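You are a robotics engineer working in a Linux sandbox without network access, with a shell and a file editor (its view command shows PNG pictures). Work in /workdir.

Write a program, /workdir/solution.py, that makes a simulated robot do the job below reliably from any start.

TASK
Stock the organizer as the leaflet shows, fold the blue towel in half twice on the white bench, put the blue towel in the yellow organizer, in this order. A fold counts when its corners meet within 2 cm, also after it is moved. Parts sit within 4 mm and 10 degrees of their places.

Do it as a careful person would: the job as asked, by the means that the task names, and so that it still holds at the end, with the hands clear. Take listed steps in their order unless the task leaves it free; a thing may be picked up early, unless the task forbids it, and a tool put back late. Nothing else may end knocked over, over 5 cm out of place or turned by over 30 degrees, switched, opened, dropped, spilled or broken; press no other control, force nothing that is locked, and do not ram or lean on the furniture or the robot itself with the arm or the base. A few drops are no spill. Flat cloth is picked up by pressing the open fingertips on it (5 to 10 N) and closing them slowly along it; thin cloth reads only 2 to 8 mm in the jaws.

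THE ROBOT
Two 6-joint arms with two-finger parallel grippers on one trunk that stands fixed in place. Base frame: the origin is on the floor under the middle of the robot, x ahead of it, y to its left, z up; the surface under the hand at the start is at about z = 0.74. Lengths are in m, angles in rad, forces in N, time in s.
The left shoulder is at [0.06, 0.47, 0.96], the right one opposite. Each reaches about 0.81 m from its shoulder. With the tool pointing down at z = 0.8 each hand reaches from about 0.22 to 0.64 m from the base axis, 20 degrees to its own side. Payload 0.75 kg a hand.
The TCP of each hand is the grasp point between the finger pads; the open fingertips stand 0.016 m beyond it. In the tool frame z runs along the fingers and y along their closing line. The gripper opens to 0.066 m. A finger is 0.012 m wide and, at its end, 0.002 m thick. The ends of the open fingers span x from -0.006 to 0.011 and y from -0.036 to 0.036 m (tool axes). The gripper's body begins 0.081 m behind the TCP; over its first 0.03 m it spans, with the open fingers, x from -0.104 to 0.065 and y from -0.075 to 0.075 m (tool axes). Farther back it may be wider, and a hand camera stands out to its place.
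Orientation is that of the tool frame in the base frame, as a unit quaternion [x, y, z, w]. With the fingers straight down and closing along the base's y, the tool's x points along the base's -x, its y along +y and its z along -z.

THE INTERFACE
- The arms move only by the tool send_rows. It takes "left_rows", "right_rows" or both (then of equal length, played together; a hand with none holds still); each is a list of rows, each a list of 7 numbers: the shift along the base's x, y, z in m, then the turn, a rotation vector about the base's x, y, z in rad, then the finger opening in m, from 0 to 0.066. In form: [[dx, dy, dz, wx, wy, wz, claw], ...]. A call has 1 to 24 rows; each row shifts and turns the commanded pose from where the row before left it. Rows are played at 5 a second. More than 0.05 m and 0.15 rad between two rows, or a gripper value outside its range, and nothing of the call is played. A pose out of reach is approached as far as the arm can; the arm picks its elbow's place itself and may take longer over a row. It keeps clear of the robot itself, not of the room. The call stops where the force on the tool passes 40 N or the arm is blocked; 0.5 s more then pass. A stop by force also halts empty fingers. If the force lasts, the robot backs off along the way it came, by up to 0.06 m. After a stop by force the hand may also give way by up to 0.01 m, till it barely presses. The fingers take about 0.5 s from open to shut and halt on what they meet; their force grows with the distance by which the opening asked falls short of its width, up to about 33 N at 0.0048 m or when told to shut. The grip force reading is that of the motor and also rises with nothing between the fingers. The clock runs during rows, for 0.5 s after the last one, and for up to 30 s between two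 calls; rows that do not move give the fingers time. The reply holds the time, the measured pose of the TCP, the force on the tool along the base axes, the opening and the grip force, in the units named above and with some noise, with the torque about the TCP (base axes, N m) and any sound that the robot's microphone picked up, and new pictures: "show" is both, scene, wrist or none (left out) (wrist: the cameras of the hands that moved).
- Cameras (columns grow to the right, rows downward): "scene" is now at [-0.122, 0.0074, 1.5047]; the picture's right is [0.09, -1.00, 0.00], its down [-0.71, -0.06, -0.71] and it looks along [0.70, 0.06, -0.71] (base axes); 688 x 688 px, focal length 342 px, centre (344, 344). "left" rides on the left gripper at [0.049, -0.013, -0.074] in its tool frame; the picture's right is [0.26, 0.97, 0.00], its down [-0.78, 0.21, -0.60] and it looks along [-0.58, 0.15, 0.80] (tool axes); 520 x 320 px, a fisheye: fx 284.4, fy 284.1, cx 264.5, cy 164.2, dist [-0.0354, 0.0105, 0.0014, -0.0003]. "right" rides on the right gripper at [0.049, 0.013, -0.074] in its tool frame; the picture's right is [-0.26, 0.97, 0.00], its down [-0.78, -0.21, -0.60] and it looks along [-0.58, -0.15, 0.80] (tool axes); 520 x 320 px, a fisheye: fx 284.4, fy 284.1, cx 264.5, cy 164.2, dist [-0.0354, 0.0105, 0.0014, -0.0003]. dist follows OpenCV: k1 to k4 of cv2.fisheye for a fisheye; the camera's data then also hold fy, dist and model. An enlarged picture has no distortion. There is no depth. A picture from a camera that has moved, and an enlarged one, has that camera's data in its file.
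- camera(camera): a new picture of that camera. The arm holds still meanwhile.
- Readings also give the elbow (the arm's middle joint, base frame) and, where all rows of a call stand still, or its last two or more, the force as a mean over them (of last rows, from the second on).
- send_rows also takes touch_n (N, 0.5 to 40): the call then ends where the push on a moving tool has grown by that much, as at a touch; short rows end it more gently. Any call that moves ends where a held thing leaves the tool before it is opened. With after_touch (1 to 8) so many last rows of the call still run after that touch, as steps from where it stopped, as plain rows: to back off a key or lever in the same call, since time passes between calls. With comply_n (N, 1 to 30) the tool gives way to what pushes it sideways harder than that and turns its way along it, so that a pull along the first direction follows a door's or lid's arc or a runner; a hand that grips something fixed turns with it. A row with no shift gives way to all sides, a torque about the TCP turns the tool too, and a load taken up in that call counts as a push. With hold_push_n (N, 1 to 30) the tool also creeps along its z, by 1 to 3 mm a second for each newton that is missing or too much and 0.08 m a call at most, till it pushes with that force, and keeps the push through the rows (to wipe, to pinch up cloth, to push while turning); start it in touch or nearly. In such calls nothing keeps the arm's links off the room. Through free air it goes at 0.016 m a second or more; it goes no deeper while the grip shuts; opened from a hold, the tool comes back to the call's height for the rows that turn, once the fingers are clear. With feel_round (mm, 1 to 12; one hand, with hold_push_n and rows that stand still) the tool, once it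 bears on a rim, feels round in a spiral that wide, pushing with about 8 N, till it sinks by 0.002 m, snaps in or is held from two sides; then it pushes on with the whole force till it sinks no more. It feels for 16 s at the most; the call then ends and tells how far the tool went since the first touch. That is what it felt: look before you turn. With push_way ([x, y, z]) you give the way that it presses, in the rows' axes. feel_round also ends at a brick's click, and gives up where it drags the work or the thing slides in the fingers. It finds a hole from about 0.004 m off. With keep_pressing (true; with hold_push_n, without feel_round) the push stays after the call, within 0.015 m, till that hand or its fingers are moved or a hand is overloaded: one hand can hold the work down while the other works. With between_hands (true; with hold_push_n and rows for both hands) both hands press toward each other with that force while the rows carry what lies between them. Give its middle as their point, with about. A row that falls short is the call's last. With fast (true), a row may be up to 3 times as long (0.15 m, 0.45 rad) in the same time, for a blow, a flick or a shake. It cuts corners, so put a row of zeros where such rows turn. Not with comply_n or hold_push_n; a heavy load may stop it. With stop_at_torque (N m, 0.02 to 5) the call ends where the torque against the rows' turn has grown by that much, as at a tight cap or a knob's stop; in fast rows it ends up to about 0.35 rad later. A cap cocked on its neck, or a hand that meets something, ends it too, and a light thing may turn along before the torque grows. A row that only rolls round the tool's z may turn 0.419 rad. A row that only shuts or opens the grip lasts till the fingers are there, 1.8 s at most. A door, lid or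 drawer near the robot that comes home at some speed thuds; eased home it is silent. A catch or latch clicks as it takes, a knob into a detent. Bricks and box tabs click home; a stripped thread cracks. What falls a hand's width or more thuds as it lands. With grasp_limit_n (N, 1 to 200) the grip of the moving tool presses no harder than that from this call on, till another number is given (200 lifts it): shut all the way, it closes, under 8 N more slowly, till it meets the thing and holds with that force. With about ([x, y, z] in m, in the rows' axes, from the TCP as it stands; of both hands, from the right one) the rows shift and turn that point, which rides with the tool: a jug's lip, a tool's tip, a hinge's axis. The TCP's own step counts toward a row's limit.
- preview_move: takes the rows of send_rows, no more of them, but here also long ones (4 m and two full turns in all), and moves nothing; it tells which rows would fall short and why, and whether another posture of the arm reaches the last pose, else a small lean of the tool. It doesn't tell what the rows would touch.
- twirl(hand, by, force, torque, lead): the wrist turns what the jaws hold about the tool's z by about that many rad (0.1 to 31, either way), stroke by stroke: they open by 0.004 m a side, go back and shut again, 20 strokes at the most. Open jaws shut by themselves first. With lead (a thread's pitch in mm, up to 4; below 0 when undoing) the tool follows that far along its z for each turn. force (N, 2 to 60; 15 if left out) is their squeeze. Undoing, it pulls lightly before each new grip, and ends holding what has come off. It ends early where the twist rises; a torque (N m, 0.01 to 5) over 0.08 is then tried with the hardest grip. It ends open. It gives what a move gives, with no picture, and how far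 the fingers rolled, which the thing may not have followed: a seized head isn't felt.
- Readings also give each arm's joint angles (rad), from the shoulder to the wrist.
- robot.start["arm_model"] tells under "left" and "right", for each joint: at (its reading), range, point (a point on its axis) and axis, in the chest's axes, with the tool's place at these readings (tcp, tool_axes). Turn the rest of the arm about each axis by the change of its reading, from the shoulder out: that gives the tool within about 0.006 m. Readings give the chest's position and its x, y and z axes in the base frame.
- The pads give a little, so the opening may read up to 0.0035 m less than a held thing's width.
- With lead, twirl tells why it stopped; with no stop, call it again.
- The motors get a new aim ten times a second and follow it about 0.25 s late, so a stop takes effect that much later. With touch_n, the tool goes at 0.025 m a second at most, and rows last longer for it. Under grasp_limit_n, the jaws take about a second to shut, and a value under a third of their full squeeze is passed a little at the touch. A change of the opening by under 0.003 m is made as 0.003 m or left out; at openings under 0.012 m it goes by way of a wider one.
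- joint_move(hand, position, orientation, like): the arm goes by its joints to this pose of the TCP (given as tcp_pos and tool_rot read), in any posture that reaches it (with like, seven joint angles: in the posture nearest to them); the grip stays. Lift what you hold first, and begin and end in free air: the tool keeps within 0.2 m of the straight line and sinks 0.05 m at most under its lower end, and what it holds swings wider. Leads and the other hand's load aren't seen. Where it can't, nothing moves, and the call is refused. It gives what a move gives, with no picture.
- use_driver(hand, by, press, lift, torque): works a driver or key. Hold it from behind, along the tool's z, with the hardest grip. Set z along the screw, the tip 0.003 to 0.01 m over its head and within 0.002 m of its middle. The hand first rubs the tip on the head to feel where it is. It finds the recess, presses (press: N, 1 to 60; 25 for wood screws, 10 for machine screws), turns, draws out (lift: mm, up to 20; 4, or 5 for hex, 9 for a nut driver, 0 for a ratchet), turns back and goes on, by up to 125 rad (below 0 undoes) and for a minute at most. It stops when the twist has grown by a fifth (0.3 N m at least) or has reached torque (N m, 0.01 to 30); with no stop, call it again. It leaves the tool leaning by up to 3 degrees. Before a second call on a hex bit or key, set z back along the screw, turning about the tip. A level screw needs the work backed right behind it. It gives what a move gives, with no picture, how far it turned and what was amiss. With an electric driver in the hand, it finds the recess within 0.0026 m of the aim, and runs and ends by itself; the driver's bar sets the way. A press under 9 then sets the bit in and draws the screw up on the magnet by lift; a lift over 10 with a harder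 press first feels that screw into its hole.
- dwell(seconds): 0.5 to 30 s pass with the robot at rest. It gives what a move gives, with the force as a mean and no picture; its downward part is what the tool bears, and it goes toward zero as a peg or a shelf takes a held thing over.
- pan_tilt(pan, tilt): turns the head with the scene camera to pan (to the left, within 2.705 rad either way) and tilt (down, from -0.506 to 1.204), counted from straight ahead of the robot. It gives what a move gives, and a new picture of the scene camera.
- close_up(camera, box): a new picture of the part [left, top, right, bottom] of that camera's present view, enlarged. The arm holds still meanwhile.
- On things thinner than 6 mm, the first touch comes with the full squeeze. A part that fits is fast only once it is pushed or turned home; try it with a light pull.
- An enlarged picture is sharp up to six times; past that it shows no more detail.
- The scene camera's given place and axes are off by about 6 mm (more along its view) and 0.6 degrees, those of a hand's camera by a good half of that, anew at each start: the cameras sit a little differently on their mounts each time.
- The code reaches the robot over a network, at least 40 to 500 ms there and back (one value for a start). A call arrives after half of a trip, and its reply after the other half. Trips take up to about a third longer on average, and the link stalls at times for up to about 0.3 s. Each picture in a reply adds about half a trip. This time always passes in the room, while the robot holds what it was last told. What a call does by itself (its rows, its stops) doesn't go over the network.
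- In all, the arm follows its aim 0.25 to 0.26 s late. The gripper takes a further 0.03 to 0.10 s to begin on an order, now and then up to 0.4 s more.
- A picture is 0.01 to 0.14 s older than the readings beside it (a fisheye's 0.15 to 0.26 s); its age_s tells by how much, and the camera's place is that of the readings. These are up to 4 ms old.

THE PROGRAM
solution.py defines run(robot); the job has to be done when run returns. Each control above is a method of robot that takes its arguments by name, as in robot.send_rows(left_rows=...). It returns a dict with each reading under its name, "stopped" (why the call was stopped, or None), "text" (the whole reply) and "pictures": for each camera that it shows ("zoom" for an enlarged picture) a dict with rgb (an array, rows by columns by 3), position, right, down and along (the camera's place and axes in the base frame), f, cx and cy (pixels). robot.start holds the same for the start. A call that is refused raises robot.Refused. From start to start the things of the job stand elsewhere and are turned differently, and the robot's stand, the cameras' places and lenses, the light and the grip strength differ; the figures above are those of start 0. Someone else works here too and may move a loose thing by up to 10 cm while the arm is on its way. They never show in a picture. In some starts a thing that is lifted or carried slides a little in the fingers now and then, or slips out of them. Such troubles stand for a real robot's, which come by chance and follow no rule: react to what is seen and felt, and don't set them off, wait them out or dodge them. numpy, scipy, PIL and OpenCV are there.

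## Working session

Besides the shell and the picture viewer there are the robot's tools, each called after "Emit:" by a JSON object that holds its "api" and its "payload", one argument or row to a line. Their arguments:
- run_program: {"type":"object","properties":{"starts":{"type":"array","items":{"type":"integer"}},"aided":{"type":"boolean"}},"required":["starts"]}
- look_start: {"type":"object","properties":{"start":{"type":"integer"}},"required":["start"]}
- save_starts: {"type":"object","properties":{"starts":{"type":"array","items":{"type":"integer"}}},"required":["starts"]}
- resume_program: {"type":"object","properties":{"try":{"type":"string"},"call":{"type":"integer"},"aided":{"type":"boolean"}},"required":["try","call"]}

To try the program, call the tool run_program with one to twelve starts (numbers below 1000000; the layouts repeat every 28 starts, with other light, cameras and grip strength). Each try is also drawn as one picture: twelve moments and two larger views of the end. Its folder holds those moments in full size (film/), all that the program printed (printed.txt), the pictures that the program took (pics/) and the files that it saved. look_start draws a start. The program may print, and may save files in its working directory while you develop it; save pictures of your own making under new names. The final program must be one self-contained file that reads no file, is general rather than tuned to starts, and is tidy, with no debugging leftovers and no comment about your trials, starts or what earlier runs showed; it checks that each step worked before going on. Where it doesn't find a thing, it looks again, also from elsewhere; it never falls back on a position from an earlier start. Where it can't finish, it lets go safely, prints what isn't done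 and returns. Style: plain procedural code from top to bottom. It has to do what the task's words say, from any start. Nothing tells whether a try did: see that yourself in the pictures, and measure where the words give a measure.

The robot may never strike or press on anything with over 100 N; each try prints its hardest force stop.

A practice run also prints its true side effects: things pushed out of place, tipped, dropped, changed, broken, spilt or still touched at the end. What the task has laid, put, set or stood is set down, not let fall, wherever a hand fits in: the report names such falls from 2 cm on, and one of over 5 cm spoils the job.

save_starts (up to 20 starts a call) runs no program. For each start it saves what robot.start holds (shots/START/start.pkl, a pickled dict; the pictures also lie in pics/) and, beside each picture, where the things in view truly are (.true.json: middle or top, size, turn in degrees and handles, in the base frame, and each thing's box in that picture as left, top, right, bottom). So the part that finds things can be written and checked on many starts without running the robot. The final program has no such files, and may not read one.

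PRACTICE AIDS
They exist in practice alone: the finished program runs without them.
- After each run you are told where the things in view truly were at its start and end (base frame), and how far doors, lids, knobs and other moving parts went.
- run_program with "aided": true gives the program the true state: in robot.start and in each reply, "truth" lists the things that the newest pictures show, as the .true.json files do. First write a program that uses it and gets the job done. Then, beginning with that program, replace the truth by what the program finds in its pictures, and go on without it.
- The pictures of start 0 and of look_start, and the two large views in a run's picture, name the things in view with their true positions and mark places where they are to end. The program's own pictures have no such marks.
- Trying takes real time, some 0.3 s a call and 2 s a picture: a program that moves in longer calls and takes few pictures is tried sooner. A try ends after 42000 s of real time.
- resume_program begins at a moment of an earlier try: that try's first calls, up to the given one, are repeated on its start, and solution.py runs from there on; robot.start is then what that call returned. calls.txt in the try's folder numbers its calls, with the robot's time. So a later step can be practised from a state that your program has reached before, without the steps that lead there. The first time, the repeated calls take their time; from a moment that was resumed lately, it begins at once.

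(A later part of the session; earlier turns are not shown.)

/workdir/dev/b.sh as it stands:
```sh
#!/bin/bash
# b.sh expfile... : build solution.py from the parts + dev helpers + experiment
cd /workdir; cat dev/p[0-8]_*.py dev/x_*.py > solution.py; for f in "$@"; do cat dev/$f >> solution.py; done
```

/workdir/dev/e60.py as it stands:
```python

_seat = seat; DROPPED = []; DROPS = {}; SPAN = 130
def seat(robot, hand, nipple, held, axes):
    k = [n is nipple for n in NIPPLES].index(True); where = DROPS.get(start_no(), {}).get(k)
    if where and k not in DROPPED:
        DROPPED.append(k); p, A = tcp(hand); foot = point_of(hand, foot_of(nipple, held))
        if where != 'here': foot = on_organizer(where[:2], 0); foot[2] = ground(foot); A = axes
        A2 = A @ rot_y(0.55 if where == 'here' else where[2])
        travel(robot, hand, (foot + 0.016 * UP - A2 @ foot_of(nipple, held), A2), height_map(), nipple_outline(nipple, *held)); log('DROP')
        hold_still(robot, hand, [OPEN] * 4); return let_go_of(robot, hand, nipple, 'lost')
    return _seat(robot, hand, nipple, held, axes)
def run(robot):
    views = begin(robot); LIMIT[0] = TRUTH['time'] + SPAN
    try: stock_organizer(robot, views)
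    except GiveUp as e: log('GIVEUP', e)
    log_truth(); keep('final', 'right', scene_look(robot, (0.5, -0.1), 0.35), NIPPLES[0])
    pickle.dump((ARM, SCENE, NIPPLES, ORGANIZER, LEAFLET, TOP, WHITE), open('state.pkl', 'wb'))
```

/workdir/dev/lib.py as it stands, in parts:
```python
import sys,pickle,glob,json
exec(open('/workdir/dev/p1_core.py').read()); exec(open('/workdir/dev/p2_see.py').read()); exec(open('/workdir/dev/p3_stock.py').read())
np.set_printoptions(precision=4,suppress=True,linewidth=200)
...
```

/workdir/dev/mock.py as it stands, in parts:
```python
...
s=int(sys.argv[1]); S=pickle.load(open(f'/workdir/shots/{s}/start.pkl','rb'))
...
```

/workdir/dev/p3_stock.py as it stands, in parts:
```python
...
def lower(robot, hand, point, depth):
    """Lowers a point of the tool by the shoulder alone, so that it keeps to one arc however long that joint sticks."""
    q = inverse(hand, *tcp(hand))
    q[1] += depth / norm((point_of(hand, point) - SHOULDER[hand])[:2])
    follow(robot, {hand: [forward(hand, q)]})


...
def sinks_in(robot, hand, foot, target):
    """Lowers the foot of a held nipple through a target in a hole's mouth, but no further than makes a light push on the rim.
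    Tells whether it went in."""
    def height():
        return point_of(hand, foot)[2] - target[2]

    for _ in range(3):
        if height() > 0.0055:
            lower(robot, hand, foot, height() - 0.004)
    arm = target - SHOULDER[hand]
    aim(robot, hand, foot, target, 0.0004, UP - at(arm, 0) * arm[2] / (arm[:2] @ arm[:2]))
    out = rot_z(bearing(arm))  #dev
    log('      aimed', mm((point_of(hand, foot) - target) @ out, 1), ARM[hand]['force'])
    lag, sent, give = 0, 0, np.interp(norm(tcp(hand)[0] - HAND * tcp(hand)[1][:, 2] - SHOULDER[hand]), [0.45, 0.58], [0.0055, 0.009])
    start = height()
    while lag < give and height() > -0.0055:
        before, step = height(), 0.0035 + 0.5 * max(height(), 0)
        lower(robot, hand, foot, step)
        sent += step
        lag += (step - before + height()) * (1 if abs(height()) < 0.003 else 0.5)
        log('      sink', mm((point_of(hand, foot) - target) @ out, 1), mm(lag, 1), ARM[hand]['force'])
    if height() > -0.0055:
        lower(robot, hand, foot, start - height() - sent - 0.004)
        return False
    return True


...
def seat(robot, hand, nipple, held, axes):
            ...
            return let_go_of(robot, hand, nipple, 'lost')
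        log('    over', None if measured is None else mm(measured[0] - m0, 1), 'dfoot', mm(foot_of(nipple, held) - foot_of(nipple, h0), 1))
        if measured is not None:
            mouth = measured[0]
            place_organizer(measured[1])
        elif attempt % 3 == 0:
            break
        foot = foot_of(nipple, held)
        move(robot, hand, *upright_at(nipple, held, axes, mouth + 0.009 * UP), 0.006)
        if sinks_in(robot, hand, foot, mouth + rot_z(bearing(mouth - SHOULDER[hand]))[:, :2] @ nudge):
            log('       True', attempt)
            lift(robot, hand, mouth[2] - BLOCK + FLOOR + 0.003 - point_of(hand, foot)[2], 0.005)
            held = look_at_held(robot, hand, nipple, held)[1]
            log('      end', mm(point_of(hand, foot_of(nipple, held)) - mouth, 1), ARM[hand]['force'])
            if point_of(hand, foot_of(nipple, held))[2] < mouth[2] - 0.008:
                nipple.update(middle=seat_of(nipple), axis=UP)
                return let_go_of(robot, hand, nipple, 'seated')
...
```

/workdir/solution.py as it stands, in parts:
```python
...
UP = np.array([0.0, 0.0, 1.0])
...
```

```bash
cd /workdir; grep -B4 -A2 "held thing left" runs/0[12][0-9]_start*/log.txt | cut -c1-170 | head -90; grep -l "held thing left" runs/*/log.txt | wc -l; grep -h "held thing left" runs/0[3-9]*/log.txt runs/1*/log.txt | wc -l
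```

```text
runs/013_start0/log.txt-198  drag True 0.0297
runs/013_start0/log.txt-202 area 0.07237033111213156 (0.3311888575553894, 0.2488696426153183)
runs/013_start0/log.txt-202 plan 0.6376051902770996 (np.float64(0.15726292837262137), np.float64(0.13463751826053288))
runs/013_start0/log.txt-202 TOP 9 drag 0.77 [0.339 0.362 0.741 0.505 0.255 0.745 0.614 0.571 0.746 0.392 0.616 0.741]
runs/013_start0/log.txt:210   STOP stopped in row 5 (left hand): the held thing left the tool; the commanded pose is now the 
runs/013_start0/log.txt-215  drag True 0.0297
runs/013_start0/log.txt-219 TOP 10 end 0.77 [0.446 0.445 0.741 0.672 0.382 0.746 0.71  0.697 0.768 0.476 0.701 0.741]
--
runs/013_start2/log.txt-5 room {'near': np.float64(0.24200000000000016), 'left': np.float64(0.6660000000000006), 'organizer': {'middle': array([ 0.496, -0.048]), 'yaw': n
runs/013_start2/log.txt-6 area 0.03328021834235849 (0.20827555656433105, 0.21967902779579163)
runs/013_start2/log.txt-6 plan 1.7323887348175049 (np.float64(0.2885060927111097), np.float64(0.696591722762991))
runs/013_start2/log.txt-6 TOP 0 drag 0.37 [0.49  0.174 0.741 0.49  0.097 0.776 0.531 0.08  0.779 0.66  0.287 0.741]
runs/013_start2/log.txt:17   STOP stopped in row 7 (left hand): the held thing left the tool; the commanded pose is now the 
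runs/013_start2/log.txt-23  drag True 0.03
runs/013_start2/log.txt-26 area 0.0618275730593119 (0.3304130434989929, 0.2794630229473114)
--
runs/013_start2/log.txt-72  drag True 0.0304
runs/013_start2/log.txt-76 area 0.0677683957236922 (0.32838642597198486, 0.24604077637195587)
runs/013_start2/log.txt-76 plan 0.5676507949829102 (np.float64(0.17706754857882806), np.float64(0.32856230358595284))
runs/013_start2/log.txt-76 TOP 3 drag 0.72 [0.493 0.189 0.741 0.678 0.2   0.741 0.764 0.467 0.768 0.526 0.51  0.741]
runs/013_start2/log.txt:85   STOP stopped in row 6 (left hand): the held thing left the tool; the commanded pose is now the 
runs/013_start2/log.txt-89  drag True 0.0304
runs/013_start2/log.txt-93 area 0.07751974654297518 (0.2618454694747925, 0.3381115794181824)
--
runs/013_start3/log.txt-33  drag True 0.0303
runs/013_start3/log.txt-37 area 0.06446916873757992 (0.3299652934074402, 0.28955134749412537)
runs/013_start3/log.txt-37 plan 0.15542292594909668 (np.float64(0.15996920672640597), np.float64(0.013754747632796984))
runs/013_start3/log.txt-37 TOP 1 drag 0.67 [0.424 0.495 0.741 0.381 0.385 0.741 0.699 0.486 0.741 0.553 0.734 0.741]
runs/013_start3/log.txt:44   STOP stopped in row 5 (left hand): the held thing left the tool; the commanded pose is now the 
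runs/013_start3/log.txt-47  drag False 0.0304
runs/013_start3/log.txt-50 area 0.06435413089034034 (0.32914528250694275, 0.2897756099700928)
runs/013_start3/log.txt-50 plan 0.19135522842407227 (np.float64(0.1299732211842247), np.float64(0.011661391625500984))
runs/013_start3/log.txt-50 TOP 2 drag 0.67 [0.424 0.495 0.741 0.38  0.386 0.743 0.699 0.485 0.741 0.553 0.734 0.741]
runs/013_start3/log.txt:58   STOP stopped in row 7 (left hand): the held thing left the tool; the commanded pose is now the 
runs/013_start3/log.txt-61  drag True 0.0302
runs/013_start3/log.txt-65 area 0.06883278267685028 (0.33022916316986084, 0.2919161319732666)
--
runs/018_start3/log.txt-42 TOP 2 pull 0.63 [0.361 0.455 0.741 0.283 0.33  0.742 0.517 0.371 0.743 0.542 0.66  0.741]
runs/018_start3/log.txt-56    nip w 0.0014 corner 2 [0, -1, 1] err [2, 0, 0] tilt 0.00
runs/018_start3/log.txt-65 area 0.77 free [0 1 1 1] gap [163, 2, 9, 48] room [51, 82, 120, 126]
runs/018_start3/log.txt-65 TOP 3 pull 0.77 [0.363 0.454 0.741 0.328 0.311 0.742 0.651 0.351 0.757 0.58  0.633 0.741]
runs/018_start3/log.txt:74   STOP stopped in row 2 (left hand): the held thing left the tool; the commanded pose is now the 
runs/018_start3/log.txt-74    nip w 0.0 corner 3 [5, 11, -7] err [4, 0, 0] tilt 0.00
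runs/018_start3/log.txt-78 area 0.80 free [0 1 1 1] gap [152, 21, 0, 13] room [26, 88, 136, 115]
--
runs/018_start3/log.txt-122 TOP 6 pull 0.66 [0.302 0.648 0.744 0.239 0.601 0.744 0.471 0.38  0.754 0.593 0.642 0.741]
runs/018_start3/log.txt-131    nip w 0.0019 corner 0 [-9, 17, 0] err [1, 0, 0] tilt 0.00
runs/018_start3/log.txt-139 area 0.71 free [0 1 1 1] gap [98, 11, 12, 95] room [-97, -5, 133, 217]
runs/018_start3/log.txt-139 TOP 7 pull 0.7 [0.466 0.831 0.751 0.288 0.763 0.743 0.392 0.452 0.754 0.617 0.631 0.741]
runs/018_start3/log.txt:153   STOP stopped in row 2 (left hand): the held thing left the tool; the commanded pose is now the 
runs/018_start3/log.txt-153    nip w 0.0 corner 0 [7, 11, -9] err [2, 1, 0] tilt 0.00
runs/018_start3/log.txt-158 area 0.72 free [0 1 1 1] gap [78, 25, 3, 71] room [-109, 4, 141, 196]
--
runs/018_start6/log.txt-6 TOP 0 drag 0.31 [0.577 0.347 0.741 0.552 0.28  0.76  0.653 0.236 0.741 0.686 0.464 0.741]
runs/018_start6/log.txt-32 TOP 1 drag 0.34 [0.437 0.634 0.741 0.401 0.555 0.759 0.486 0.476 0.741 0.595 0.675 0.741]
runs/018_start6/log.txt:41   STOP stopped in row 7 (left hand): the held thing left the tool; the commanded pose is now the 
runs/018_start6/log.txt-52 TOP 2 drag 0.57 [0.442 0.618 0.741 0.353 0.448 0.741 0.461 0.259 0.765 0.654 0.456 0.741]
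runs/018_start6/log.txt-72 area 0.83 free [1 1 0 1] gap [12, 61, 20, 9] room [169, 52, 66, 39]
--
runs/018_start8/log.txt-112 TOP 5 drag 0.37 [0.434 0.351 0.741 0.295 0.317 0.741 0.538 0.455 0.741 0.338 0.571 0.741]
runs/018_start8/log.txt-131 TOP 6 drag 0.36 [0.691 0.423 0.741 0.581 0.357 0.741 0.785 0.542 0.771 0.531 0.596 0.741]
runs/018_start8/log.txt-157 TOP 7 drag 0.42 [0.505 0.583 0.745 0.383 0.512 0.741 0.535 0.748 0.759 0.265 0.748 0.741]
runs/018_start8/log.txt-181 TOP 8 drag 0.48 [0.661 0.341 0.759 0.456 0.384 0.741 0.6   0.667 0.741 0.409 0.534 0.741]
runs/018_start8/log.txt:189   STOP stopped in row 6 (left hand): the held thing left the tool; the commanded pose is now the 
runs/018_start8/log.txt-199 TOP 9 drag 0.49 [0.503 0.218 0.755 0.306 0.284 0.741 0.539 0.505 0.741 0.301 0.457 0.741]
runs/018_start8/log.txt:207   STOP stopped in row 7 (left hand): the held thing left the tool; the commanded pose is now the 
runs/018_start8/log.txt-216 TOP 10 drag 0.46 [0.594 0.379 0.758 0.449 0.499 0.741 0.711 0.681 0.765 0.461 0.642 0.741]
runs/018_start8/log.txt-239 TOP 11 end 0.48 [0.459 0.49  0.75  0.391 0.531 0.742 0.539 0.827 0.741 0.281 0.739 0.76 ]
--
runs/019_start5/log.txt-338   look score 0.77 sharp 0.47 [3.0, 1.0] [-0.2, -0.4] back [45]
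runs/019_start5/log.txt-341     above [-2.4, -0.8, 22.4]
runs/019_start5/log.txt-343     down [1.7, 0.7, 2.1]
runs/019_start5/log.txt-345     shut w 0.0255 [1.3, -0.3, 16.3] [ 0.    -0.001 -1.   ]
runs/019_start5/log.txt:348   STOP stopped in row 5 (right hand): the held thing left the tool; the commanded pose is now the
runs/019_start5/log.txt-348     over [-77.6, -318.4, 101.2] w 0.0
runs/019_start5/log.txt-348 LOST
--
runs/022_start6/log.txt-295       end [0.6, 0.2, -16.0] [5.2 3.5 4.1]
runs/022_start6/log.txt-298 MOVE 4 in brass nipple right cost 2.7 (0.68, 0.018) hole
runs/022_start6/log.txt-302   look 2.06 [1.8, 1.5] back [45]
runs/022_start6/log.txt-309     shut w 0.0202 [1.2, -0.2, -0.3]
runs/022_start6/log.txt:312   STOP stopped in row 6 (right hand): the held thing left the tool; the commanded pose is now the
runs/022_start6/log.txt-315 SEARCH
runs/022_start6/log.txt-320    check 1.5 in brass nipple 1.00
--
runs/022_start6/log.txt-695       end [-0.2, 0.5, -15.2] [5.7 4.8 3.7]
runs/022_start6/log.txt-699 MOVE 2.5 in black nipple right cost 0.8 (0.3, 0.018) hole
runs/022_start6/log.txt-703   look 1.76 [1.5, -0.4] back [45]
runs/022_start6/log.txt-712     shut w 0.0254 [-0.4, -0.4, -0.0]
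runs/022_start6/log.txt:715   STOP stopped in row 7 (right hand): the held thing left the tool; the commanded pose is now the
105
167
```

```bash
cd /workdir; python3 - <<'EOF'
p3=open('dev/p3_stock.py').read()
def rep(s,a,b):
    assert s.count(a)==1,(s.count(a),a); return s.replace(a,b)
p3=rep(p3,"if height() > 0.0055:\n            lower(robot, hand, foot, height() - 0.004)","if height() > 0.008:\n            lower(robot, hand, foot, height() - 0.006)")
p3=rep(p3,"mouth + 0.009 * UP), 0.006)","mouth + 0.011 * UP), 0.006)")
open('dev/p3_stock.py','w').write(p3)
e=open('dev/e60.py').read()
e=rep(e,"DROPS = {}; SPAN = 130","DROPS = {1: {4: 'here'}, 10: {9: 'here'}, 20: {2: (0.03, -0.05, 0.55)}, 25: {8: 'here'}}; SPAN = 640")
open('dev/e60.py','w').write(e)
EOF
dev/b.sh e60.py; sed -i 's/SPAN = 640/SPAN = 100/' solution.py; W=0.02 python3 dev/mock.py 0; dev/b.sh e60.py
```

```text
mock ok: calls 63 sim s 110 pics 37
```

Emit:
{"api": "run_program", "payload": {
  "starts": [1,2,5,7,10,11,13,20,21,23,24,25],
  "aided": true
}}

```text
start 1: the program ran to its end; ended at 651 s after 368 calls; force stops 0; side effects: nip black is still touched; picture: runs/116_start1/film.png
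truly, at the start (base frame, m): yellow organizer middle [0.446, -0.05, 0.755], turned -85.0 degrees; brass pipe nipple middle [0.336, -0.472, 0.759], turned 51.0 degrees; brass pipe nipple middle [0.516, -0.472, 0.765], turned -138.0 degrees; brass pipe nipple middle [0.331, -0.346, 0.772], turned -148.0 degrees; brass pipe nipple middle [0.554, -0.382, 0.778], turned -109.0 degrees; brass pipe nipple middle [0.467, -0.331, 0.784], turned -79.0 degrees; brass pipe nipple middle [0.523, -0.337, 0.791], turned -104.0 degrees; black pipe nipple middle [0.323, -0.417, 0.759], turned 140.0 degrees; black pipe nipple middle [0.461, -0.405, 0.765], turned -107.0 degrees; black pipe nipple middle [0.614, -0.409, 0.772], turned -130.0 degrees; black pipe nipple middle [0.602, -0.286, 0.778], turned -171.0 degrees; black pipe nipple middle [0.404, -0.255, 0.784], turned 164.0 degrees; black pipe nipple middle [0.399, -0.379, 0.791], turned -154.0 degrees; blue towel middle [0.504, 0.28, 0.757], its own corners [[0.467, 0.289, 0.741], [0.41, 0.219, 0.771], [0.48, 0.223, 0.769], [0.613, 0.371, 0.741]], 29% lying open; white bench top [0.595, 0.115, 0.74], turned -90.0 degrees; yellow organizer top [0.501, -0.045, 0.744], turned -85.0 degrees
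truly, at the end (base frame, m): yellow organizer middle [0.446, -0.051, 0.755], turned -85.0 degrees; brass pipe nipple middle [0.303, 0.034, 0.763], turned 156.0 degrees; brass pipe nipple middle [0.307, -0.006, 0.769], turned -63.0 degrees; brass pipe nipple middle [0.311, -0.045, 0.776], turned -75.0 degrees; brass pipe nipple middle [0.315, -0.085, 0.782], turned 11.0 degrees; brass pipe nipple middle [0.319, -0.123, 0.788], turned 144.0 degrees; brass pipe nipple middle [0.322, -0.164, 0.795], turned -84.0 degrees; black pipe nipple middle [0.356, 0.039, 0.763], turned -176.0 degrees; black pipe nipple middle [0.36, -0.001, 0.769], turned -47.0 degrees; black pipe nipple middle [0.562, -0.479, 0.772], turned -100.0 degrees; black pipe nipple middle [0.525, -0.22, 0.778], turned -172.0 degrees; black pipe nipple middle [0.336, -0.319, 0.784], turned 164.0 degrees; black pipe nipple middle [0.399, -0.379, 0.791], turned -154.0 degrees; blue towel middle [0.504, 0.28, 0.757], its own corners [[0.467, 0.289, 0.741], [0.41, 0.219, 0.771], [0.48, 0.223, 0.769], [0.613, 0.371, 0.741]], 29% lying open; white bench top [0.595, 0.115, 0.74], turned -90.0 degrees; yellow organizer top [0.501, -0.046, 0.744], turned -85.0 degrees

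start 2: the program ran to its end; ended at 430 s after 302 calls; force stops 0; side effects: none; picture: runs/116_start2/film.png
truly, at the start (base frame, m): yellow organizer middle [0.496, -0.048, 0.755], turned -92.0 degrees; brass pipe nipple middle [0.428, -0.571, 0.759], turned -101.0 degrees; brass pipe nipple middle [0.574, -0.489, 0.765], turned -70.0 degrees; brass pipe nipple middle [0.501, -0.33, 0.772], turned 42.0 degrees; brass pipe nipple middle [0.412, -0.303, 0.778], turned -93.0 degrees; brass pipe nipple middle [0.498, -0.497, 0.784], turned -75.0 degrees; brass pipe nipple middle [0.469, -0.414, 0.791], turned -71.0 degrees; black pipe nipple middle [0.575, -0.31, 0.759], turned -9.0 degrees; black pipe nipple middle [0.295, -0.163, 0.765], turned -162.0 degrees; black pipe nipple middle [0.402, -0.382, 0.772], turned 151.0 degrees; black pipe nipple middle [0.494, -0.55, 0.778], turned 115.0 degrees; black pipe nipple middle [0.408, -0.444, 0.784], turned 148.0 degrees; black pipe nipple middle [0.682, -0.489, 0.791], turned -122.0 degrees; blue towel middle [0.528, 0.185, 0.757], its own corners [[0.49, 0.174, 0.741], [0.49, 0.097, 0.776], [0.531, 0.08, 0.779], [0.66, 0.287, 0.741]], 37% lying open; white bench top [0.595, 0.015, 0.74], turned -90.0 degrees; yellow organizer top [0.551, -0.05, 0.744], turned -92.0 degrees
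truly, at the end (base frame, m): yellow organizer middle [0.496, -0.049, 0.755], turned -91.0 degrees; brass pipe nipple middle [0.363, 0.052, 0.763], turned -25.0 degrees; brass pipe nipple middle [0.363, 0.012, 0.769], turned 5.0 degrees; brass pipe nipple middle [0.362, -0.028, 0.776], turned 102.0 degrees; brass pipe nipple middle [0.361, -0.068, 0.782], turned -48.0 degrees; brass pipe nipple middle [0.36, -0.107, 0.788], turned 60.0 degrees; brass pipe nipple middle [0.36, -0.145, 0.795], turned -11.0 degrees; black pipe nipple middle [0.417, 0.051, 0.763], turned 34.0 degrees; black pipe nipple middle [0.416, 0.011, 0.769], turned -103.0 degrees; black pipe nipple middle [0.415, -0.028, 0.776], turned 153.0 degrees; black pipe nipple middle [0.415, -0.067, 0.782], turned -172.0 degrees; black pipe nipple middle [0.413, -0.108, 0.788], turned -137.0 degrees; black pipe nipple middle [0.412, -0.149, 0.795], turned -47.0 degrees; blue towel middle [0.528, 0.185, 0.757], its own corners [[0.49, 0.174, 0.741], [0.49, 0.097, 0.776], [0.531, 0.079, 0.778], [0.66, 0.287, 0.741]], 38% lying open; white bench top [0.595, 0.015, 0.74], turned -90.0 degrees; yellow organizer top [0.55, -0.051, 0.744], turned -91.0 degrees

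start 5: the program ran to its end; ended at 715 s after 460 calls; force stops 0; side effects: none; picture: runs/116_start5/film.png
truly, at the start (base frame, m): yellow organizer middle [0.485, 0.12, 0.755], turned -87.0 degrees; brass pipe nipple middle [0.593, -0.073, 0.759], turned 70.0 degrees; brass pipe nipple middle [0.359, -0.244, 0.765], turned 86.0 degrees; brass pipe nipple middle [0.37, -0.148, 0.772], turned -150.0 degrees; brass pipe nipple middle [0.32, -0.045, 0.778], turned 89.0 degrees; brass pipe nipple middle [0.415, -0.241, 0.784], turned -114.0 degrees; brass pipe nipple middle [0.539, -0.17, 0.791], turned -79.0 degrees; black pipe nipple middle [0.427, -0.128, 0.759], turned 21.0 degrees; black pipe nipple middle [0.339, -0.385, 0.765], turned 126.0 degrees; black pipe nipple middle [0.516, -0.239, 0.772], turned 152.0 degrees; black pipe nipple middle [0.311, -0.286, 0.778], turned 128.0 degrees; black pipe nipple middle [0.385, -0.325, 0.784], turned -179.0 degrees; black pipe nipple middle [0.324, -0.094, 0.791], turned 130.0 degrees; blue towel middle [0.5, 0.449, 0.759], its own corners [[0.463, 0.455, 0.741], [0.405, 0.389, 0.772], [0.457, 0.411, 0.767], [0.614, 0.537, 0.741]], 29% lying open; white bench top [0.595, 0.215, 0.74], turned -90.0 degrees; yellow organizer top [0.54, 0.123, 0.744], turned -87.0 degrees
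truly, at the end (base frame, m): yellow organizer middle [0.484, 0.121, 0.755], turned -87.0 degrees; brass pipe nipple middle [0.345, 0.215, 0.763], turned 129.0 degrees; brass pipe nipple middle [0.347, 0.174, 0.769], turned 115.0 degrees; brass pipe nipple middle [0.349, 0.134, 0.776], turned -165.0 degrees; brass pipe nipple middle [0.351, 0.096, 0.782], turned 103.0 degrees; brass pipe nipple middle [0.353, 0.053, 0.788], turned -85.0 degrees; brass pipe nipple middle [0.356, 0.014, 0.795], turned -34.0 degrees; black pipe nipple middle [0.398, 0.218, 0.763], turned 67.0 degrees; black pipe nipple middle [0.4, 0.178, 0.769], turned -25.0 degrees; black pipe nipple middle [0.402, 0.138, 0.776], turned 166.0 degrees; black pipe nipple middle [0.404, 0.098, 0.782], turned 129.0 degrees; black pipe nipple middle [0.406, 0.056, 0.788], turned -152.0 degrees; black pipe nipple middle [0.409, 0.018, 0.795], turned 116.0 degrees; blue towel middle [0.5, 0.449, 0.759], its own corners [[0.463, 0.455, 0.741], [0.405, 0.389, 0.772], [0.457, 0.411, 0.767], [0.614, 0.537, 0.741]], 29% lying open; white bench top [0.595, 0.215, 0.74], turned -90.0 degrees; yellow organizer top [0.539, 0.124, 0.744], turned -87.0 degrees

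start 7: the program ran to its end; ended at 491 s after 373 calls; force stops 0; side effects: none; picture: runs/116_start7/film.png
truly, at the start (base frame, m): yellow organizer middle [0.514, 0.013, 0.755], turned -59.0 degrees; brass pipe nipple middle [0.39, -0.431, 0.759], turned -79.0 degrees; brass pipe nipple middle [0.627, -0.418, 0.765], turned -92.0 degrees; brass pipe nipple middle [0.658, -0.353, 0.772], turned 11.0 degrees; brass pipe nipple middle [0.317, -0.402, 0.778], turned -113.0 degrees; brass pipe nipple middle [0.546, -0.348, 0.784], turned -71.0 degrees; brass pipe nipple middle [0.603, -0.295, 0.791], turned -93.0 degrees; black pipe nipple middle [0.33, -0.281, 0.759], turned -46.0 degrees; black pipe nipple middle [0.455, -0.307, 0.765], turned 80.0 degrees; black pipe nipple middle [0.506, -0.253, 0.772], turned -53.0 degrees; black pipe nipple middle [0.413, -0.247, 0.778], turned 46.0 degrees; black pipe nipple middle [0.685, -0.255, 0.784], turned 71.0 degrees; black pipe nipple middle [0.376, -0.366, 0.791], turned -1.0 degrees; blue towel middle [0.542, 0.415, 0.759], its own corners [[0.508, 0.411, 0.741], [0.472, 0.345, 0.779], [0.486, 0.354, 0.769], [0.66, 0.499, 0.741]], 28% lying open; white bench top [0.645, 0.165, 0.74], turned -90.0 degrees; yellow organizer top [0.561, 0.041, 0.744], turned -59.0 degrees
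truly, at the end (base frame, m): yellow organizer middle [0.513, 0.013, 0.755], turned -59.0 degrees; brass pipe nipple middle [0.347, 0.029, 0.763], turned -93.0 degrees; brass pipe nipple middle [0.368, -0.005, 0.769], turned 13.0 degrees; brass pipe nipple middle [0.388, -0.038, 0.776], turned 100.0 degrees; brass pipe nipple middle [0.409, -0.074, 0.782], turned -23.0 degrees; brass pipe nipple middle [0.428, -0.106, 0.788], turned 19.0 degrees; brass pipe nipple middle [0.45, -0.141, 0.795], turned 0.0 degrees; black pipe nipple middle [0.393, 0.056, 0.763], turned 137.0 degrees; black pipe nipple middle [0.414, 0.022, 0.769], turned 125.0 degrees; black pipe nipple middle [0.434, -0.013, 0.776], turned 23.0 degrees; black pipe nipple middle [0.454, -0.047, 0.782], turned -16.0 degrees; black pipe nipple middle [0.474, -0.08, 0.788], turned 12.0 degrees; black pipe nipple middle [0.495, -0.116, 0.795], turned 89.0 degrees; blue towel middle [0.542, 0.415, 0.759], its own corners [[0.508, 0.411, 0.741], [0.472, 0.345, 0.779], [0.486, 0.354, 0.769], [0.66, 0.499, 0.741]], 28% lying open; white bench top [0.645, 0.165, 0.74], turned -90.0 degrees; yellow organizer top [0.561, 0.041, 0.744], turned -59.0 degrees

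start 10: the program ran to its end; ended at 719 s after 438 calls; force stops 0; side effects: nip black on the floor; picture: runs/116_start10/film.png
truly, at the start (base frame, m): yellow organizer middle [0.44, -0.026, 0.755], turned -84.0 degrees; brass pipe nipple middle [0.44, -0.482, 0.759], turned 38.0 degrees; brass pipe nipple middle [0.569, -0.312, 0.765], turned 140.0 degrees; brass pipe nipple middle [0.574, -0.237, 0.772], turned 86.0 degrees; brass pipe nipple middle [0.536, -0.443, 0.778], turned 119.0 degrees; brass pipe nipple middle [0.496, -0.305, 0.784], turned -85.0 degrees; brass pipe nipple middle [0.441, -0.213, 0.791], turned -102.0 degrees; black pipe nipple middle [0.293, -0.477, 0.759], turned -5.0 degrees; black pipe nipple middle [0.595, -0.425, 0.765], turned -153.0 degrees; black pipe nipple middle [0.392, -0.412, 0.772], turned 105.0 degrees; black pipe nipple middle [0.354, -0.329, 0.778], turned 24.0 degrees; black pipe nipple middle [0.409, -0.351, 0.784], turned 13.0 degrees; black pipe nipple middle [0.344, -0.262, 0.791], turned -128.0 degrees; blue towel middle [0.474, 0.38, 0.754], its own corners [[0.445, 0.372, 0.741], [0.426, 0.294, 0.767], [0.51, 0.254, 0.741], [0.56, 0.515, 0.741]], 37% lying open; white bench top [0.595, 0.115, 0.74], turned -90.0 degrees; yellow organizer top [0.494, -0.021, 0.744], turned -84.0 degrees
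truly, at the end (base frame, m): yellow organizer middle [0.44, -0.026, 0.755], turned -84.0 degrees; brass pipe nipple middle [0.3, 0.019, 0.769], turned -160.0 degrees; brass pipe nipple middle [0.304, -0.021, 0.776], turned 131.0 degrees; brass pipe nipple middle [0.311, -0.06, 0.782], turned -166.0 degrees; brass pipe nipple middle [0.313, -0.099, 0.788], turned -11.0 degrees; brass pipe nipple middle [0.317, -0.14, 0.795], turned -57.0 degrees; black pipe nipple middle [0.349, 0.064, 0.763], turned 84.0 degrees; black pipe nipple middle [0.353, 0.024, 0.769], turned -94.0 degrees; black pipe nipple middle [0.357, -0.015, 0.776], turned 135.0 degrees; black pipe nipple middle [0.366, -0.093, 0.788], turned -155.0 degrees; black pipe nipple middle [0.369, -0.135, 0.795], turned -83.0 degrees; blue towel middle [0.474, 0.38, 0.754], its own corners [[0.445, 0.372, 0.741], [0.426, 0.294, 0.767], [0.51, 0.254, 0.741], [0.56, 0.515, 0.741]], 37% lying open; white bench top [0.595, 0.115, 0.74], turned -90.0 degrees; yellow organizer top [0.494, -0.021, 0.744], turned -84.0 degrees; aerator middle [0.405, 0.985, 0.749], turned -90.0 degrees

start 11: the program ran to its end; ended at 728 s after 412 calls; force stops 0; side effects: none; picture: runs/116_start11/film.png
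truly, at the start (base frame, m): yellow organizer middle [0.529, -0.024, 0.755], turned -97.0 degrees; brass pipe nipple middle [0.59, -0.448, 0.759], turned 131.0 degrees; brass pipe nipple middle [0.344, -0.416, 0.765], turned -9.0 degrees; brass pipe nipple middle [0.327, -0.223, 0.772], turned -149.0 degrees; brass pipe nipple middle [0.49, -0.37, 0.778], turned 60.0 degrees; brass pipe nipple middle [0.499, -0.225, 0.784], turned -122.0 degrees; brass pipe nipple middle [0.434, -0.226, 0.791], turned -60.0 degrees; black pipe nipple middle [0.369, -0.309, 0.759], turned 32.0 degrees; black pipe nipple middle [0.61, -0.264, 0.765], turned -135.0 degrees; black pipe nipple middle [0.598, -0.327, 0.772], turned -179.0 degrees; black pipe nipple middle [0.531, -0.28, 0.778], turned -40.0 degrees; black pipe nipple middle [0.708, -0.269, 0.784], turned 95.0 degrees; black pipe nipple middle [0.419, -0.365, 0.791], turned 169.0 degrees; blue towel middle [0.582, 0.362, 0.758], its own corners [[0.538, 0.357, 0.741], [0.504, 0.295, 0.76], [0.518, 0.305, 0.762], [0.681, 0.437, 0.741]], 28% lying open; white bench top [0.645, 0.165, 0.74], turned -90.0 degrees; yellow organizer top [0.584, -0.031, 0.744], turned -97.0 degrees
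truly, at the end (base frame, m): yellow organizer middle [0.529, -0.024, 0.755], turned -97.0 degrees; brass pipe nipple middle [0.409, 0.091, 0.763], turned -171.0 degrees; brass pipe nipple middle [0.404, 0.051, 0.769], turned -104.0 degrees; brass pipe nipple middle [0.399, 0.012, 0.776], turned -132.0 degrees; brass pipe nipple middle [0.393, -0.027, 0.782], turned 120.0 degrees; brass pipe nipple middle [0.388, -0.067, 0.788], turned -76.0 degrees; brass pipe nipple middle [0.384, -0.107, 0.795], turned -16.0 degrees; black pipe nipple middle [0.463, 0.086, 0.763], turned 93.0 degrees; black pipe nipple middle [0.456, 0.044, 0.769], turned -18.0 degrees; black pipe nipple middle [0.451, 0.004, 0.776], turned -104.0 degrees; black pipe nipple middle [0.536, -0.237, 0.753], turned 0.0 degrees; black pipe nipple middle [0.443, -0.075, 0.788], turned 110.0 degrees; black pipe nipple middle [0.436, -0.114, 0.795], turned -133.0 degrees; blue towel middle [0.582, 0.362, 0.758], its own corners [[0.538, 0.357, 0.741], [0.504, 0.295, 0.76], [0.518, 0.305, 0.762], [0.681, 0.437, 0.741]], 28% lying open; white bench top [0.645, 0.165, 0.74], turned -90.0 degrees; yellow organizer top [0.584, -0.032, 0.744], turned -97.0 degrees

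start 13: the program ran to its end; ended at 610 s after 359 calls; force stops 0; side effects: none; picture: runs/116_start13/film.png
truly, at the start (base frame, m): yellow organizer middle [0.549, 0.05, 0.755], turned -84.0 degrees; brass pipe nipple middle [0.365, -0.392, 0.759], turned 3.0 degrees; brass pipe nipple middle [0.513, -0.13, 0.765], turned 133.0 degrees; brass pipe nipple middle [0.49, -0.4, 0.772], turned 91.0 degrees; brass pipe nipple middle [0.671, -0.443, 0.778], turned -31.0 degrees; brass pipe nipple middle [0.747, -0.384, 0.784], turned -51.0 degrees; brass pipe nipple middle [0.493, -0.27, 0.791], turned -124.0 degrees; black pipe nipple middle [0.406, -0.346, 0.759], turned -92.0 degrees; black pipe nipple middle [0.545, -0.246, 0.765], turned -73.0 degrees; black pipe nipple middle [0.44, -0.393, 0.772], turned 69.0 degrees; black pipe nipple middle [0.525, -0.454, 0.778], turned -175.0 degrees; black pipe nipple middle [0.716, -0.496, 0.784], turned 145.0 degrees; black pipe nipple middle [0.569, -0.393, 0.791], turned 28.0 degrees; blue towel middle [0.618, 0.348, 0.758], its own corners [[0.585, 0.332, 0.741], [0.546, 0.269, 0.761], [0.642, 0.233, 0.741], [0.716, 0.42, 0.741]], 31% lying open; white bench top [0.695, 0.115, 0.74], turned -90.0 degrees; yellow organizer top [0.604, 0.056, 0.744], turned -84.0 degrees
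truly, at the end (base frame, m): yellow organizer middle [0.548, 0.049, 0.755], turned -83.0 degrees; brass pipe nipple middle [0.403, 0.131, 0.763], turned -42.0 degrees; brass pipe nipple middle [0.408, 0.091, 0.769], turned 163.0 degrees; brass pipe nipple middle [0.412, 0.052, 0.776], turned 180.0 degrees; brass pipe nipple middle [0.417, 0.012, 0.782], turned 43.0 degrees; brass pipe nipple middle [0.421, -0.028, 0.788], turned 23.0 degrees; brass pipe nipple middle [0.427, -0.066, 0.795], turned -79.0 degrees; black pipe nipple middle [0.455, 0.14, 0.763], turned 75.0 degrees; black pipe nipple middle [0.46, 0.1, 0.769], turned 31.0 degrees; black pipe nipple middle [0.465, 0.06, 0.776], turned -111.0 degrees; black pipe nipple middle [0.47, 0.018, 0.782], turned -101.0 degrees; black pipe nipple middle [0.474, -0.022, 0.788], turned -140.0 degrees; black pipe nipple middle [0.479, -0.061, 0.795], turned 87.0 degrees; blue towel middle [0.618, 0.348, 0.758], its own corners [[0.585, 0.332, 0.741], [0.546, 0.269, 0.761], [0.642, 0.233, 0.741], [0.716, 0.42, 0.741]], 31% lying open; white bench top [0.695, 0.115, 0.74], turned -90.0 degrees; yellow organizer top [0.602, 0.055, 0.744], turned -83.0 degrees

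start 20: the program ran to its end; ended at 713 s after 468 calls; force stops 0; side effects: none; picture: runs/116_start20/film.png
truly, at the start (base frame, m): yellow organizer middle [0.528, -0.062, 0.755], turned -108.0 degrees; brass pipe nipple middle [0.7, -0.284, 0.759], turned -23.0 degrees; brass pipe nipple middle [0.623, -0.521, 0.765], turned -169.0 degrees; brass pipe nipple middle [0.366, -0.451, 0.772], turned -152.0 degrees; brass pipe nipple middle [0.64, -0.463, 0.778], turned -77.0 degrees; brass pipe nipple middle [0.44, -0.47, 0.784], turned -124.0 degrees; brass pipe nipple middle [0.4, -0.306, 0.791], turned -71.0 degrees; black pipe nipple middle [0.578, -0.41, 0.759], turned -61.0 degrees; black pipe nipple middle [0.617, -0.296, 0.765], turned 142.0 degrees; black pipe nipple middle [0.423, -0.402, 0.772], turned 28.0 degrees; black pipe nipple middle [0.478, -0.412, 0.778], turned 140.0 degrees; black pipe nipple middle [0.705, -0.344, 0.784], turned -27.0 degrees; black pipe nipple middle [0.474, -0.338, 0.791], turned -88.0 degrees; blue towel middle [0.533, 0.317, 0.758], its own corners [[0.507, 0.297, 0.741], [0.494, 0.219, 0.761], [0.514, 0.234, 0.759], [0.599, 0.449, 0.741]], 29% lying open; white bench top [0.645, 0.065, 0.74], turned -90.0 degrees; yellow organizer top [0.58, -0.079, 0.744], turned -108.0 degrees
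truly, at the end (base frame, m): yellow organizer middle [0.527, -0.063, 0.755], turned -108.0 degrees; brass pipe nipple middle [0.429, 0.071, 0.763], turned 22.0 degrees; brass pipe nipple middle [0.416, 0.033, 0.769], turned -139.0 degrees; brass pipe nipple middle [0.482, -0.137, 0.754], turned -12.0 degrees; brass pipe nipple middle [0.392, -0.043, 0.782], turned -33.0 degrees; brass pipe nipple middle [0.38, -0.081, 0.788], turned -64.0 degrees; brass pipe nipple middle [0.368, -0.119, 0.795], turned -41.0 degrees; black pipe nipple middle [0.479, 0.055, 0.763], turned -137.0 degrees; black pipe nipple middle [0.467, 0.017, 0.769], turned -174.0 degrees; black pipe nipple middle [0.455, -0.021, 0.776], turned 73.0 degrees; black pipe nipple middle [0.443, -0.059, 0.782], turned 170.0 degrees; black pipe nipple middle [0.431, -0.097, 0.788], turned 49.0 degrees; black pipe nipple middle [0.419, -0.136, 0.795], turned -57.0 degrees; blue towel middle [0.533, 0.317, 0.758], its own corners [[0.507, 0.297, 0.741], [0.494, 0.219, 0.761], [0.514, 0.234, 0.759], [0.599, 0.449, 0.741]], 29% lying open; white bench top [0.645, 0.065, 0.74], turned -90.0 degrees; hose cap middle [0.36, -0.83, 0.748], turned -90.0 degrees

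start 21: the program ran to its end; ended at 647 s after 459 calls; force stops 0; side effects: nip black is still touched; picture: runs/116_start21/film.png
truly, at the start (base frame, m): yellow organizer middle [0.551, 0.069, 0.755], turned -87.0 degrees; brass pipe nipple middle [0.459, -0.17, 0.759], turned 138.0 degrees; brass pipe nipple middle [0.537, -0.349, 0.765], turned 120.0 degrees; brass pipe nipple middle [0.504, -0.218, 0.772], turned 123.0 degrees; brass pipe nipple middle [0.396, -0.277, 0.778], turned 5.0 degrees; brass pipe nipple middle [0.624, -0.3, 0.784], turned -90.0 degrees; brass pipe nipple middle [0.6, -0.208, 0.791], turned -80.0 degrees; black pipe nipple middle [0.713, -0.266, 0.759], turned 172.0 degrees; black pipe nipple middle [0.656, -0.213, 0.765], turned -73.0 degrees; black pipe nipple middle [0.634, -0.15, 0.772], turned 49.0 degrees; black pipe nipple middle [0.603, -0.356, 0.778], turned -128.0 degrees; black pipe nipple middle [0.496, -0.281, 0.784], turned -35.0 degrees; black pipe nipple middle [0.436, -0.335, 0.791], turned 64.0 degrees; blue towel middle [0.541, 0.403, 0.767], its own corners [[0.524, 0.402, 0.741], [0.476, 0.335, 0.762], [0.484, 0.338, 0.763], [0.579, 0.498, 0.741]], 19% lying open; white bench top [0.695, 0.215, 0.74], turned -90.0 degrees; yellow organizer top [0.606, 0.073, 0.744], turned -87.0 degrees
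truly, at the end (base frame, m): yellow organizer middle [0.55, 0.068, 0.755], turned -86.0 degrees; brass pipe nipple middle [0.41, 0.161, 0.763], turned -170.0 degrees; brass pipe nipple middle [0.413, 0.118, 0.769], turned 105.0 degrees; brass pipe nipple middle [0.415, 0.078, 0.776], turned -118.0 degrees; brass pipe nipple middle [0.418, 0.039, 0.782], turned 49.0 degrees; brass pipe nipple middle [0.42, 0.0, 0.788], turned -44.0 degrees; brass pipe nipple middle [0.423, -0.039, 0.795], turned -31.0 degrees; black pipe nipple middle [0.463, 0.164, 0.763], turned -129.0 degrees; black pipe nipple middle [0.465, 0.124, 0.769], turned -104.0 degrees; black pipe nipple middle [0.468, 0.085, 0.776], turned 63.0 degrees; black pipe nipple middle [0.47, 0.042, 0.782], turned -98.0 degrees; black pipe nipple middle [0.474, 0.004, 0.815], turned -20.0 degrees; black pipe nipple middle [0.436, -0.335, 0.791], turned 64.0 degrees; blue towel middle [0.541, 0.403, 0.767], its own corners [[0.524, 0.402, 0.741], [0.476, 0.335, 0.762], [0.484, 0.338, 0.763], [0.579, 0.498, 0.741]], 19% lying open; white bench top [0.695, 0.215, 0.74], turned -90.0 degrees; yellow organizer top [0.605, 0.072, 0.744], turned -86.0 degrees

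start 23: the program ran to its end; ended at 528 s after 364 calls; force stops 0; side effects: none; picture: runs/116_start23/film.png
truly, at the start (base frame, m): yellow organizer middle [0.513, -0.088, 0.755], turned -9.0 degrees; brass pipe nipple middle [0.446, -0.528, 0.759], turned -12.0 degrees; brass pipe nipple middle [0.487, -0.492, 0.765], turned 7.0 degrees; brass pipe nipple middle [0.614, -0.506, 0.772], turned 166.0 degrees; brass pipe nipple middle [0.395, -0.448, 0.778], turned -91.0 degrees; brass pipe nipple middle [0.507, -0.45, 0.784], turned -54.0 degrees; brass pipe nipple middle [0.435, -0.374, 0.791], turned -74.0 degrees; black pipe nipple middle [0.63, -0.369, 0.759], turned -26.0 degrees; black pipe nipple middle [0.539, -0.572, 0.765], turned 89.0 degrees; black pipe nipple middle [0.557, -0.481, 0.772], turned -109.0 degrees; black pipe nipple middle [0.474, -0.584, 0.778], turned 1.0 degrees; black pipe nipple middle [0.297, -0.368, 0.784], turned -14.0 degrees; black pipe nipple middle [0.375, -0.304, 0.791], turned -94.0 degrees; blue towel middle [0.504, 0.175, 0.758], its own corners [[0.471, 0.185, 0.741], [0.41, 0.114, 0.774], [0.471, 0.126, 0.769], [0.606, 0.26, 0.741]], 29% lying open; white bench top [0.595, 0.015, 0.74], turned -90.0 degrees; yellow organizer top [0.522, -0.033, 0.744], turned -9.0 degrees
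truly, at the end (base frame, m): yellow organizer middle [0.513, -0.088, 0.755], turned -9.0 degrees; brass pipe nipple middle [0.391, -0.204, 0.763], turned 62.0 degrees; brass pipe nipple middle [0.431, -0.211, 0.769], turned -38.0 degrees; brass pipe nipple middle [0.47, -0.217, 0.776], turned 166.0 degrees; brass pipe nipple middle [0.511, -0.224, 0.782], turned -90.0 degrees; brass pipe nipple middle [0.55, -0.23, 0.788], turned -54.0 degrees; brass pipe nipple middle [0.589, -0.236, 0.795], turned -89.0 degrees; black pipe nipple middle [0.399, -0.152, 0.763], turned 3.0 degrees; black pipe nipple middle [0.439, -0.158, 0.769], turned 118.0 degrees; black pipe nipple middle [0.479, -0.165, 0.776], turned -109.0 degrees; black pipe nipple middle [0.519, -0.171, 0.782], turned 16.0 degrees; black pipe nipple middle [0.558, -0.178, 0.788], turned -43.0 degrees; black pipe nipple middle [0.598, -0.184, 0.795], turned -123.0 degrees; blue towel middle [0.504, 0.175, 0.758], its own corners [[0.471, 0.185, 0.741], [0.41, 0.114, 0.774], [0.471, 0.126, 0.769], [0.606, 0.26, 0.741]], 29% lying open; white bench top [0.595, 0.015, 0.74], turned -90.0 degrees; yellow organizer top [0.521, -0.034, 0.744], turned -9.0 degrees

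start 24: the program ran to its end; ended at 515 s after 329 calls; force stops 0; side effects: none; picture: runs/116_start24/film.png
truly, at the start (base frame, m): yellow organizer middle [0.429, -0.008, 0.755], turned -86.0 degrees; brass pipe nipple middle [0.32, -0.368, 0.759], turned -78.0 degrees; brass pipe nipple middle [0.329, -0.413, 0.765], turned 70.0 degrees; brass pipe nipple middle [0.268, -0.325, 0.772], turned -122.0 degrees; brass pipe nipple middle [0.41, -0.272, 0.778], turned -138.0 degrees; brass pipe nipple middle [0.51, -0.363, 0.784], turned -56.0 degrees; brass pipe nipple middle [0.334, -0.273, 0.791], turned -104.0 degrees; black pipe nipple middle [0.356, -0.465, 0.759], turned -126.0 degrees; black pipe nipple middle [0.385, -0.405, 0.765], turned 13.0 degrees; black pipe nipple middle [0.411, -0.21, 0.772], turned 101.0 degrees; black pipe nipple middle [0.572, -0.377, 0.778], turned -107.0 degrees; black pipe nipple middle [0.294, -0.224, 0.784], turned -126.0 degrees; black pipe nipple middle [0.586, -0.214, 0.791], turned -108.0 degrees; blue towel middle [0.409, 0.237, 0.755], its own corners [[0.368, 0.234, 0.741], [0.315, 0.178, 0.764], [0.418, 0.12, 0.742], [0.54, 0.298, 0.741]], 35% lying open; white bench top [0.545, 0.065, 0.74], turned -90.0 degrees; yellow organizer top [0.484, -0.004, 0.744], turned -86.0 degrees
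truly, at the end (base frame, m): yellow organizer middle [0.429, -0.009, 0.755], turned -86.0 degrees; brass pipe nipple middle [0.288, 0.08, 0.763], turned -109.0 degrees; brass pipe nipple middle [0.291, 0.04, 0.769], turned 129.0 degrees; brass pipe nipple middle [0.294, 0.0, 0.776], turned -75.0 degrees; brass pipe nipple middle [0.298, -0.039, 0.782], turned -94.0 degrees; brass pipe nipple middle [0.3, -0.079, 0.788], turned 3.0 degrees; brass pipe nipple middle [0.303, -0.12, 0.795], turned -59.0 degrees; black pipe nipple middle [0.34, 0.083, 0.763], turned 144.0 degrees; black pipe nipple middle [0.343, 0.043, 0.769], turned 58.0 degrees; black pipe nipple middle [0.346, 0.004, 0.776], turned 131.0 degrees; black pipe nipple middle [0.351, -0.034, 0.782], turned -61.0 degrees; black pipe nipple middle [0.353, -0.076, 0.788], turned -80.0 degrees; black pipe nipple middle [0.356, -0.116, 0.795], turned -78.0 degrees; blue towel middle [0.409, 0.237, 0.755], its own corners [[0.368, 0.234, 0.741], [0.315, 0.178, 0.764], [0.419, 0.12, 0.741], [0.54, 0.298, 0.741]], 35% lying open; white bench top [0.545, 0.065, 0.74], turned -90.0 degrees; yellow organizer top [0.484, -0.004, 0.744], turned -86.0 degrees

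start 25: the program ran to its end; ended at 708 s after 440 calls; force stops 0; side effects: none; picture: runs/116_start25/film.png
truly, at the start (base frame, m): yellow organizer middle [0.53, -0.144, 0.755], turned -101.0 degrees; brass pipe nipple middle [0.334, -0.524, 0.759], turned -93.0 degrees; brass pipe nipple middle [0.743, -0.369, 0.765], turned -29.0 degrees; brass pipe nipple middle [0.417, -0.329, 0.772], turned -162.0 degrees; brass pipe nipple middle [0.426, -0.448, 0.778], turned -57.0 degrees; brass pipe nipple middle [0.587, -0.437, 0.784], turned -84.0 degrees; brass pipe nipple middle [0.547, -0.381, 0.791], turned -74.0 degrees; black pipe nipple middle [0.42, -0.533, 0.759], turned 27.0 degrees; black pipe nipple middle [0.7, -0.538, 0.765], turned 62.0 degrees; black pipe nipple middle [0.483, -0.501, 0.772], turned 161.0 degrees; black pipe nipple middle [0.363, -0.339, 0.778], turned 164.0 degrees; black pipe nipple middle [0.623, -0.494, 0.784], turned 89.0 degrees; black pipe nipple middle [0.651, -0.337, 0.791], turned 3.0 degrees; blue towel middle [0.576, 0.317, 0.756], its own corners [[0.542, 0.279, 0.741], [0.531, 0.22, 0.763], [0.619, 0.203, 0.741], [0.641, 0.454, 0.741]], 34% lying open; white bench top [0.645, 0.065, 0.74], turned -90.0 degrees; yellow organizer top [0.584, -0.154, 0.744], turned -101.0 degrees
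truly, at the end (base frame, m): yellow organizer middle [0.53, -0.144, 0.755], turned -100.0 degrees; brass pipe nipple middle [0.416, -0.022, 0.763], turned -32.0 degrees; brass pipe nipple middle [0.409, -0.062, 0.769], turned -150.0 degrees; brass pipe nipple middle [0.402, -0.101, 0.776], turned -132.0 degrees; brass pipe nipple middle [0.395, -0.141, 0.782], turned 3.0 degrees; brass pipe nipple middle [0.387, -0.179, 0.788], turned -22.0 degrees; brass pipe nipple middle [0.38, -0.219, 0.795], turned -28.0 degrees; black pipe nipple middle [0.468, -0.032, 0.763], turned 87.0 degrees; black pipe nipple middle [0.461, -0.071, 0.769], turned 122.0 degrees; black pipe nipple middle [0.454, -0.109, 0.776], turned 36.0 degrees; black pipe nipple middle [0.447, -0.15, 0.782], turned 149.0 degrees; black pipe nipple middle [0.44, -0.189, 0.788], turned 134.0 degrees; black pipe nipple middle [0.432, -0.229, 0.795], turned 63.0 degrees; blue towel middle [0.576, 0.317, 0.756], its own corners [[0.542, 0.279, 0.741], [0.531, 0.22, 0.763], [0.619, 0.203, 0.741], [0.641, 0.454, 0.741]], 34% lying open; white bench top [0.645, 0.065, 0.74], turned -90.0 degrees; yellow organizer top [0.584, -0.154, 0.744], turned -100.0 degrees
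```

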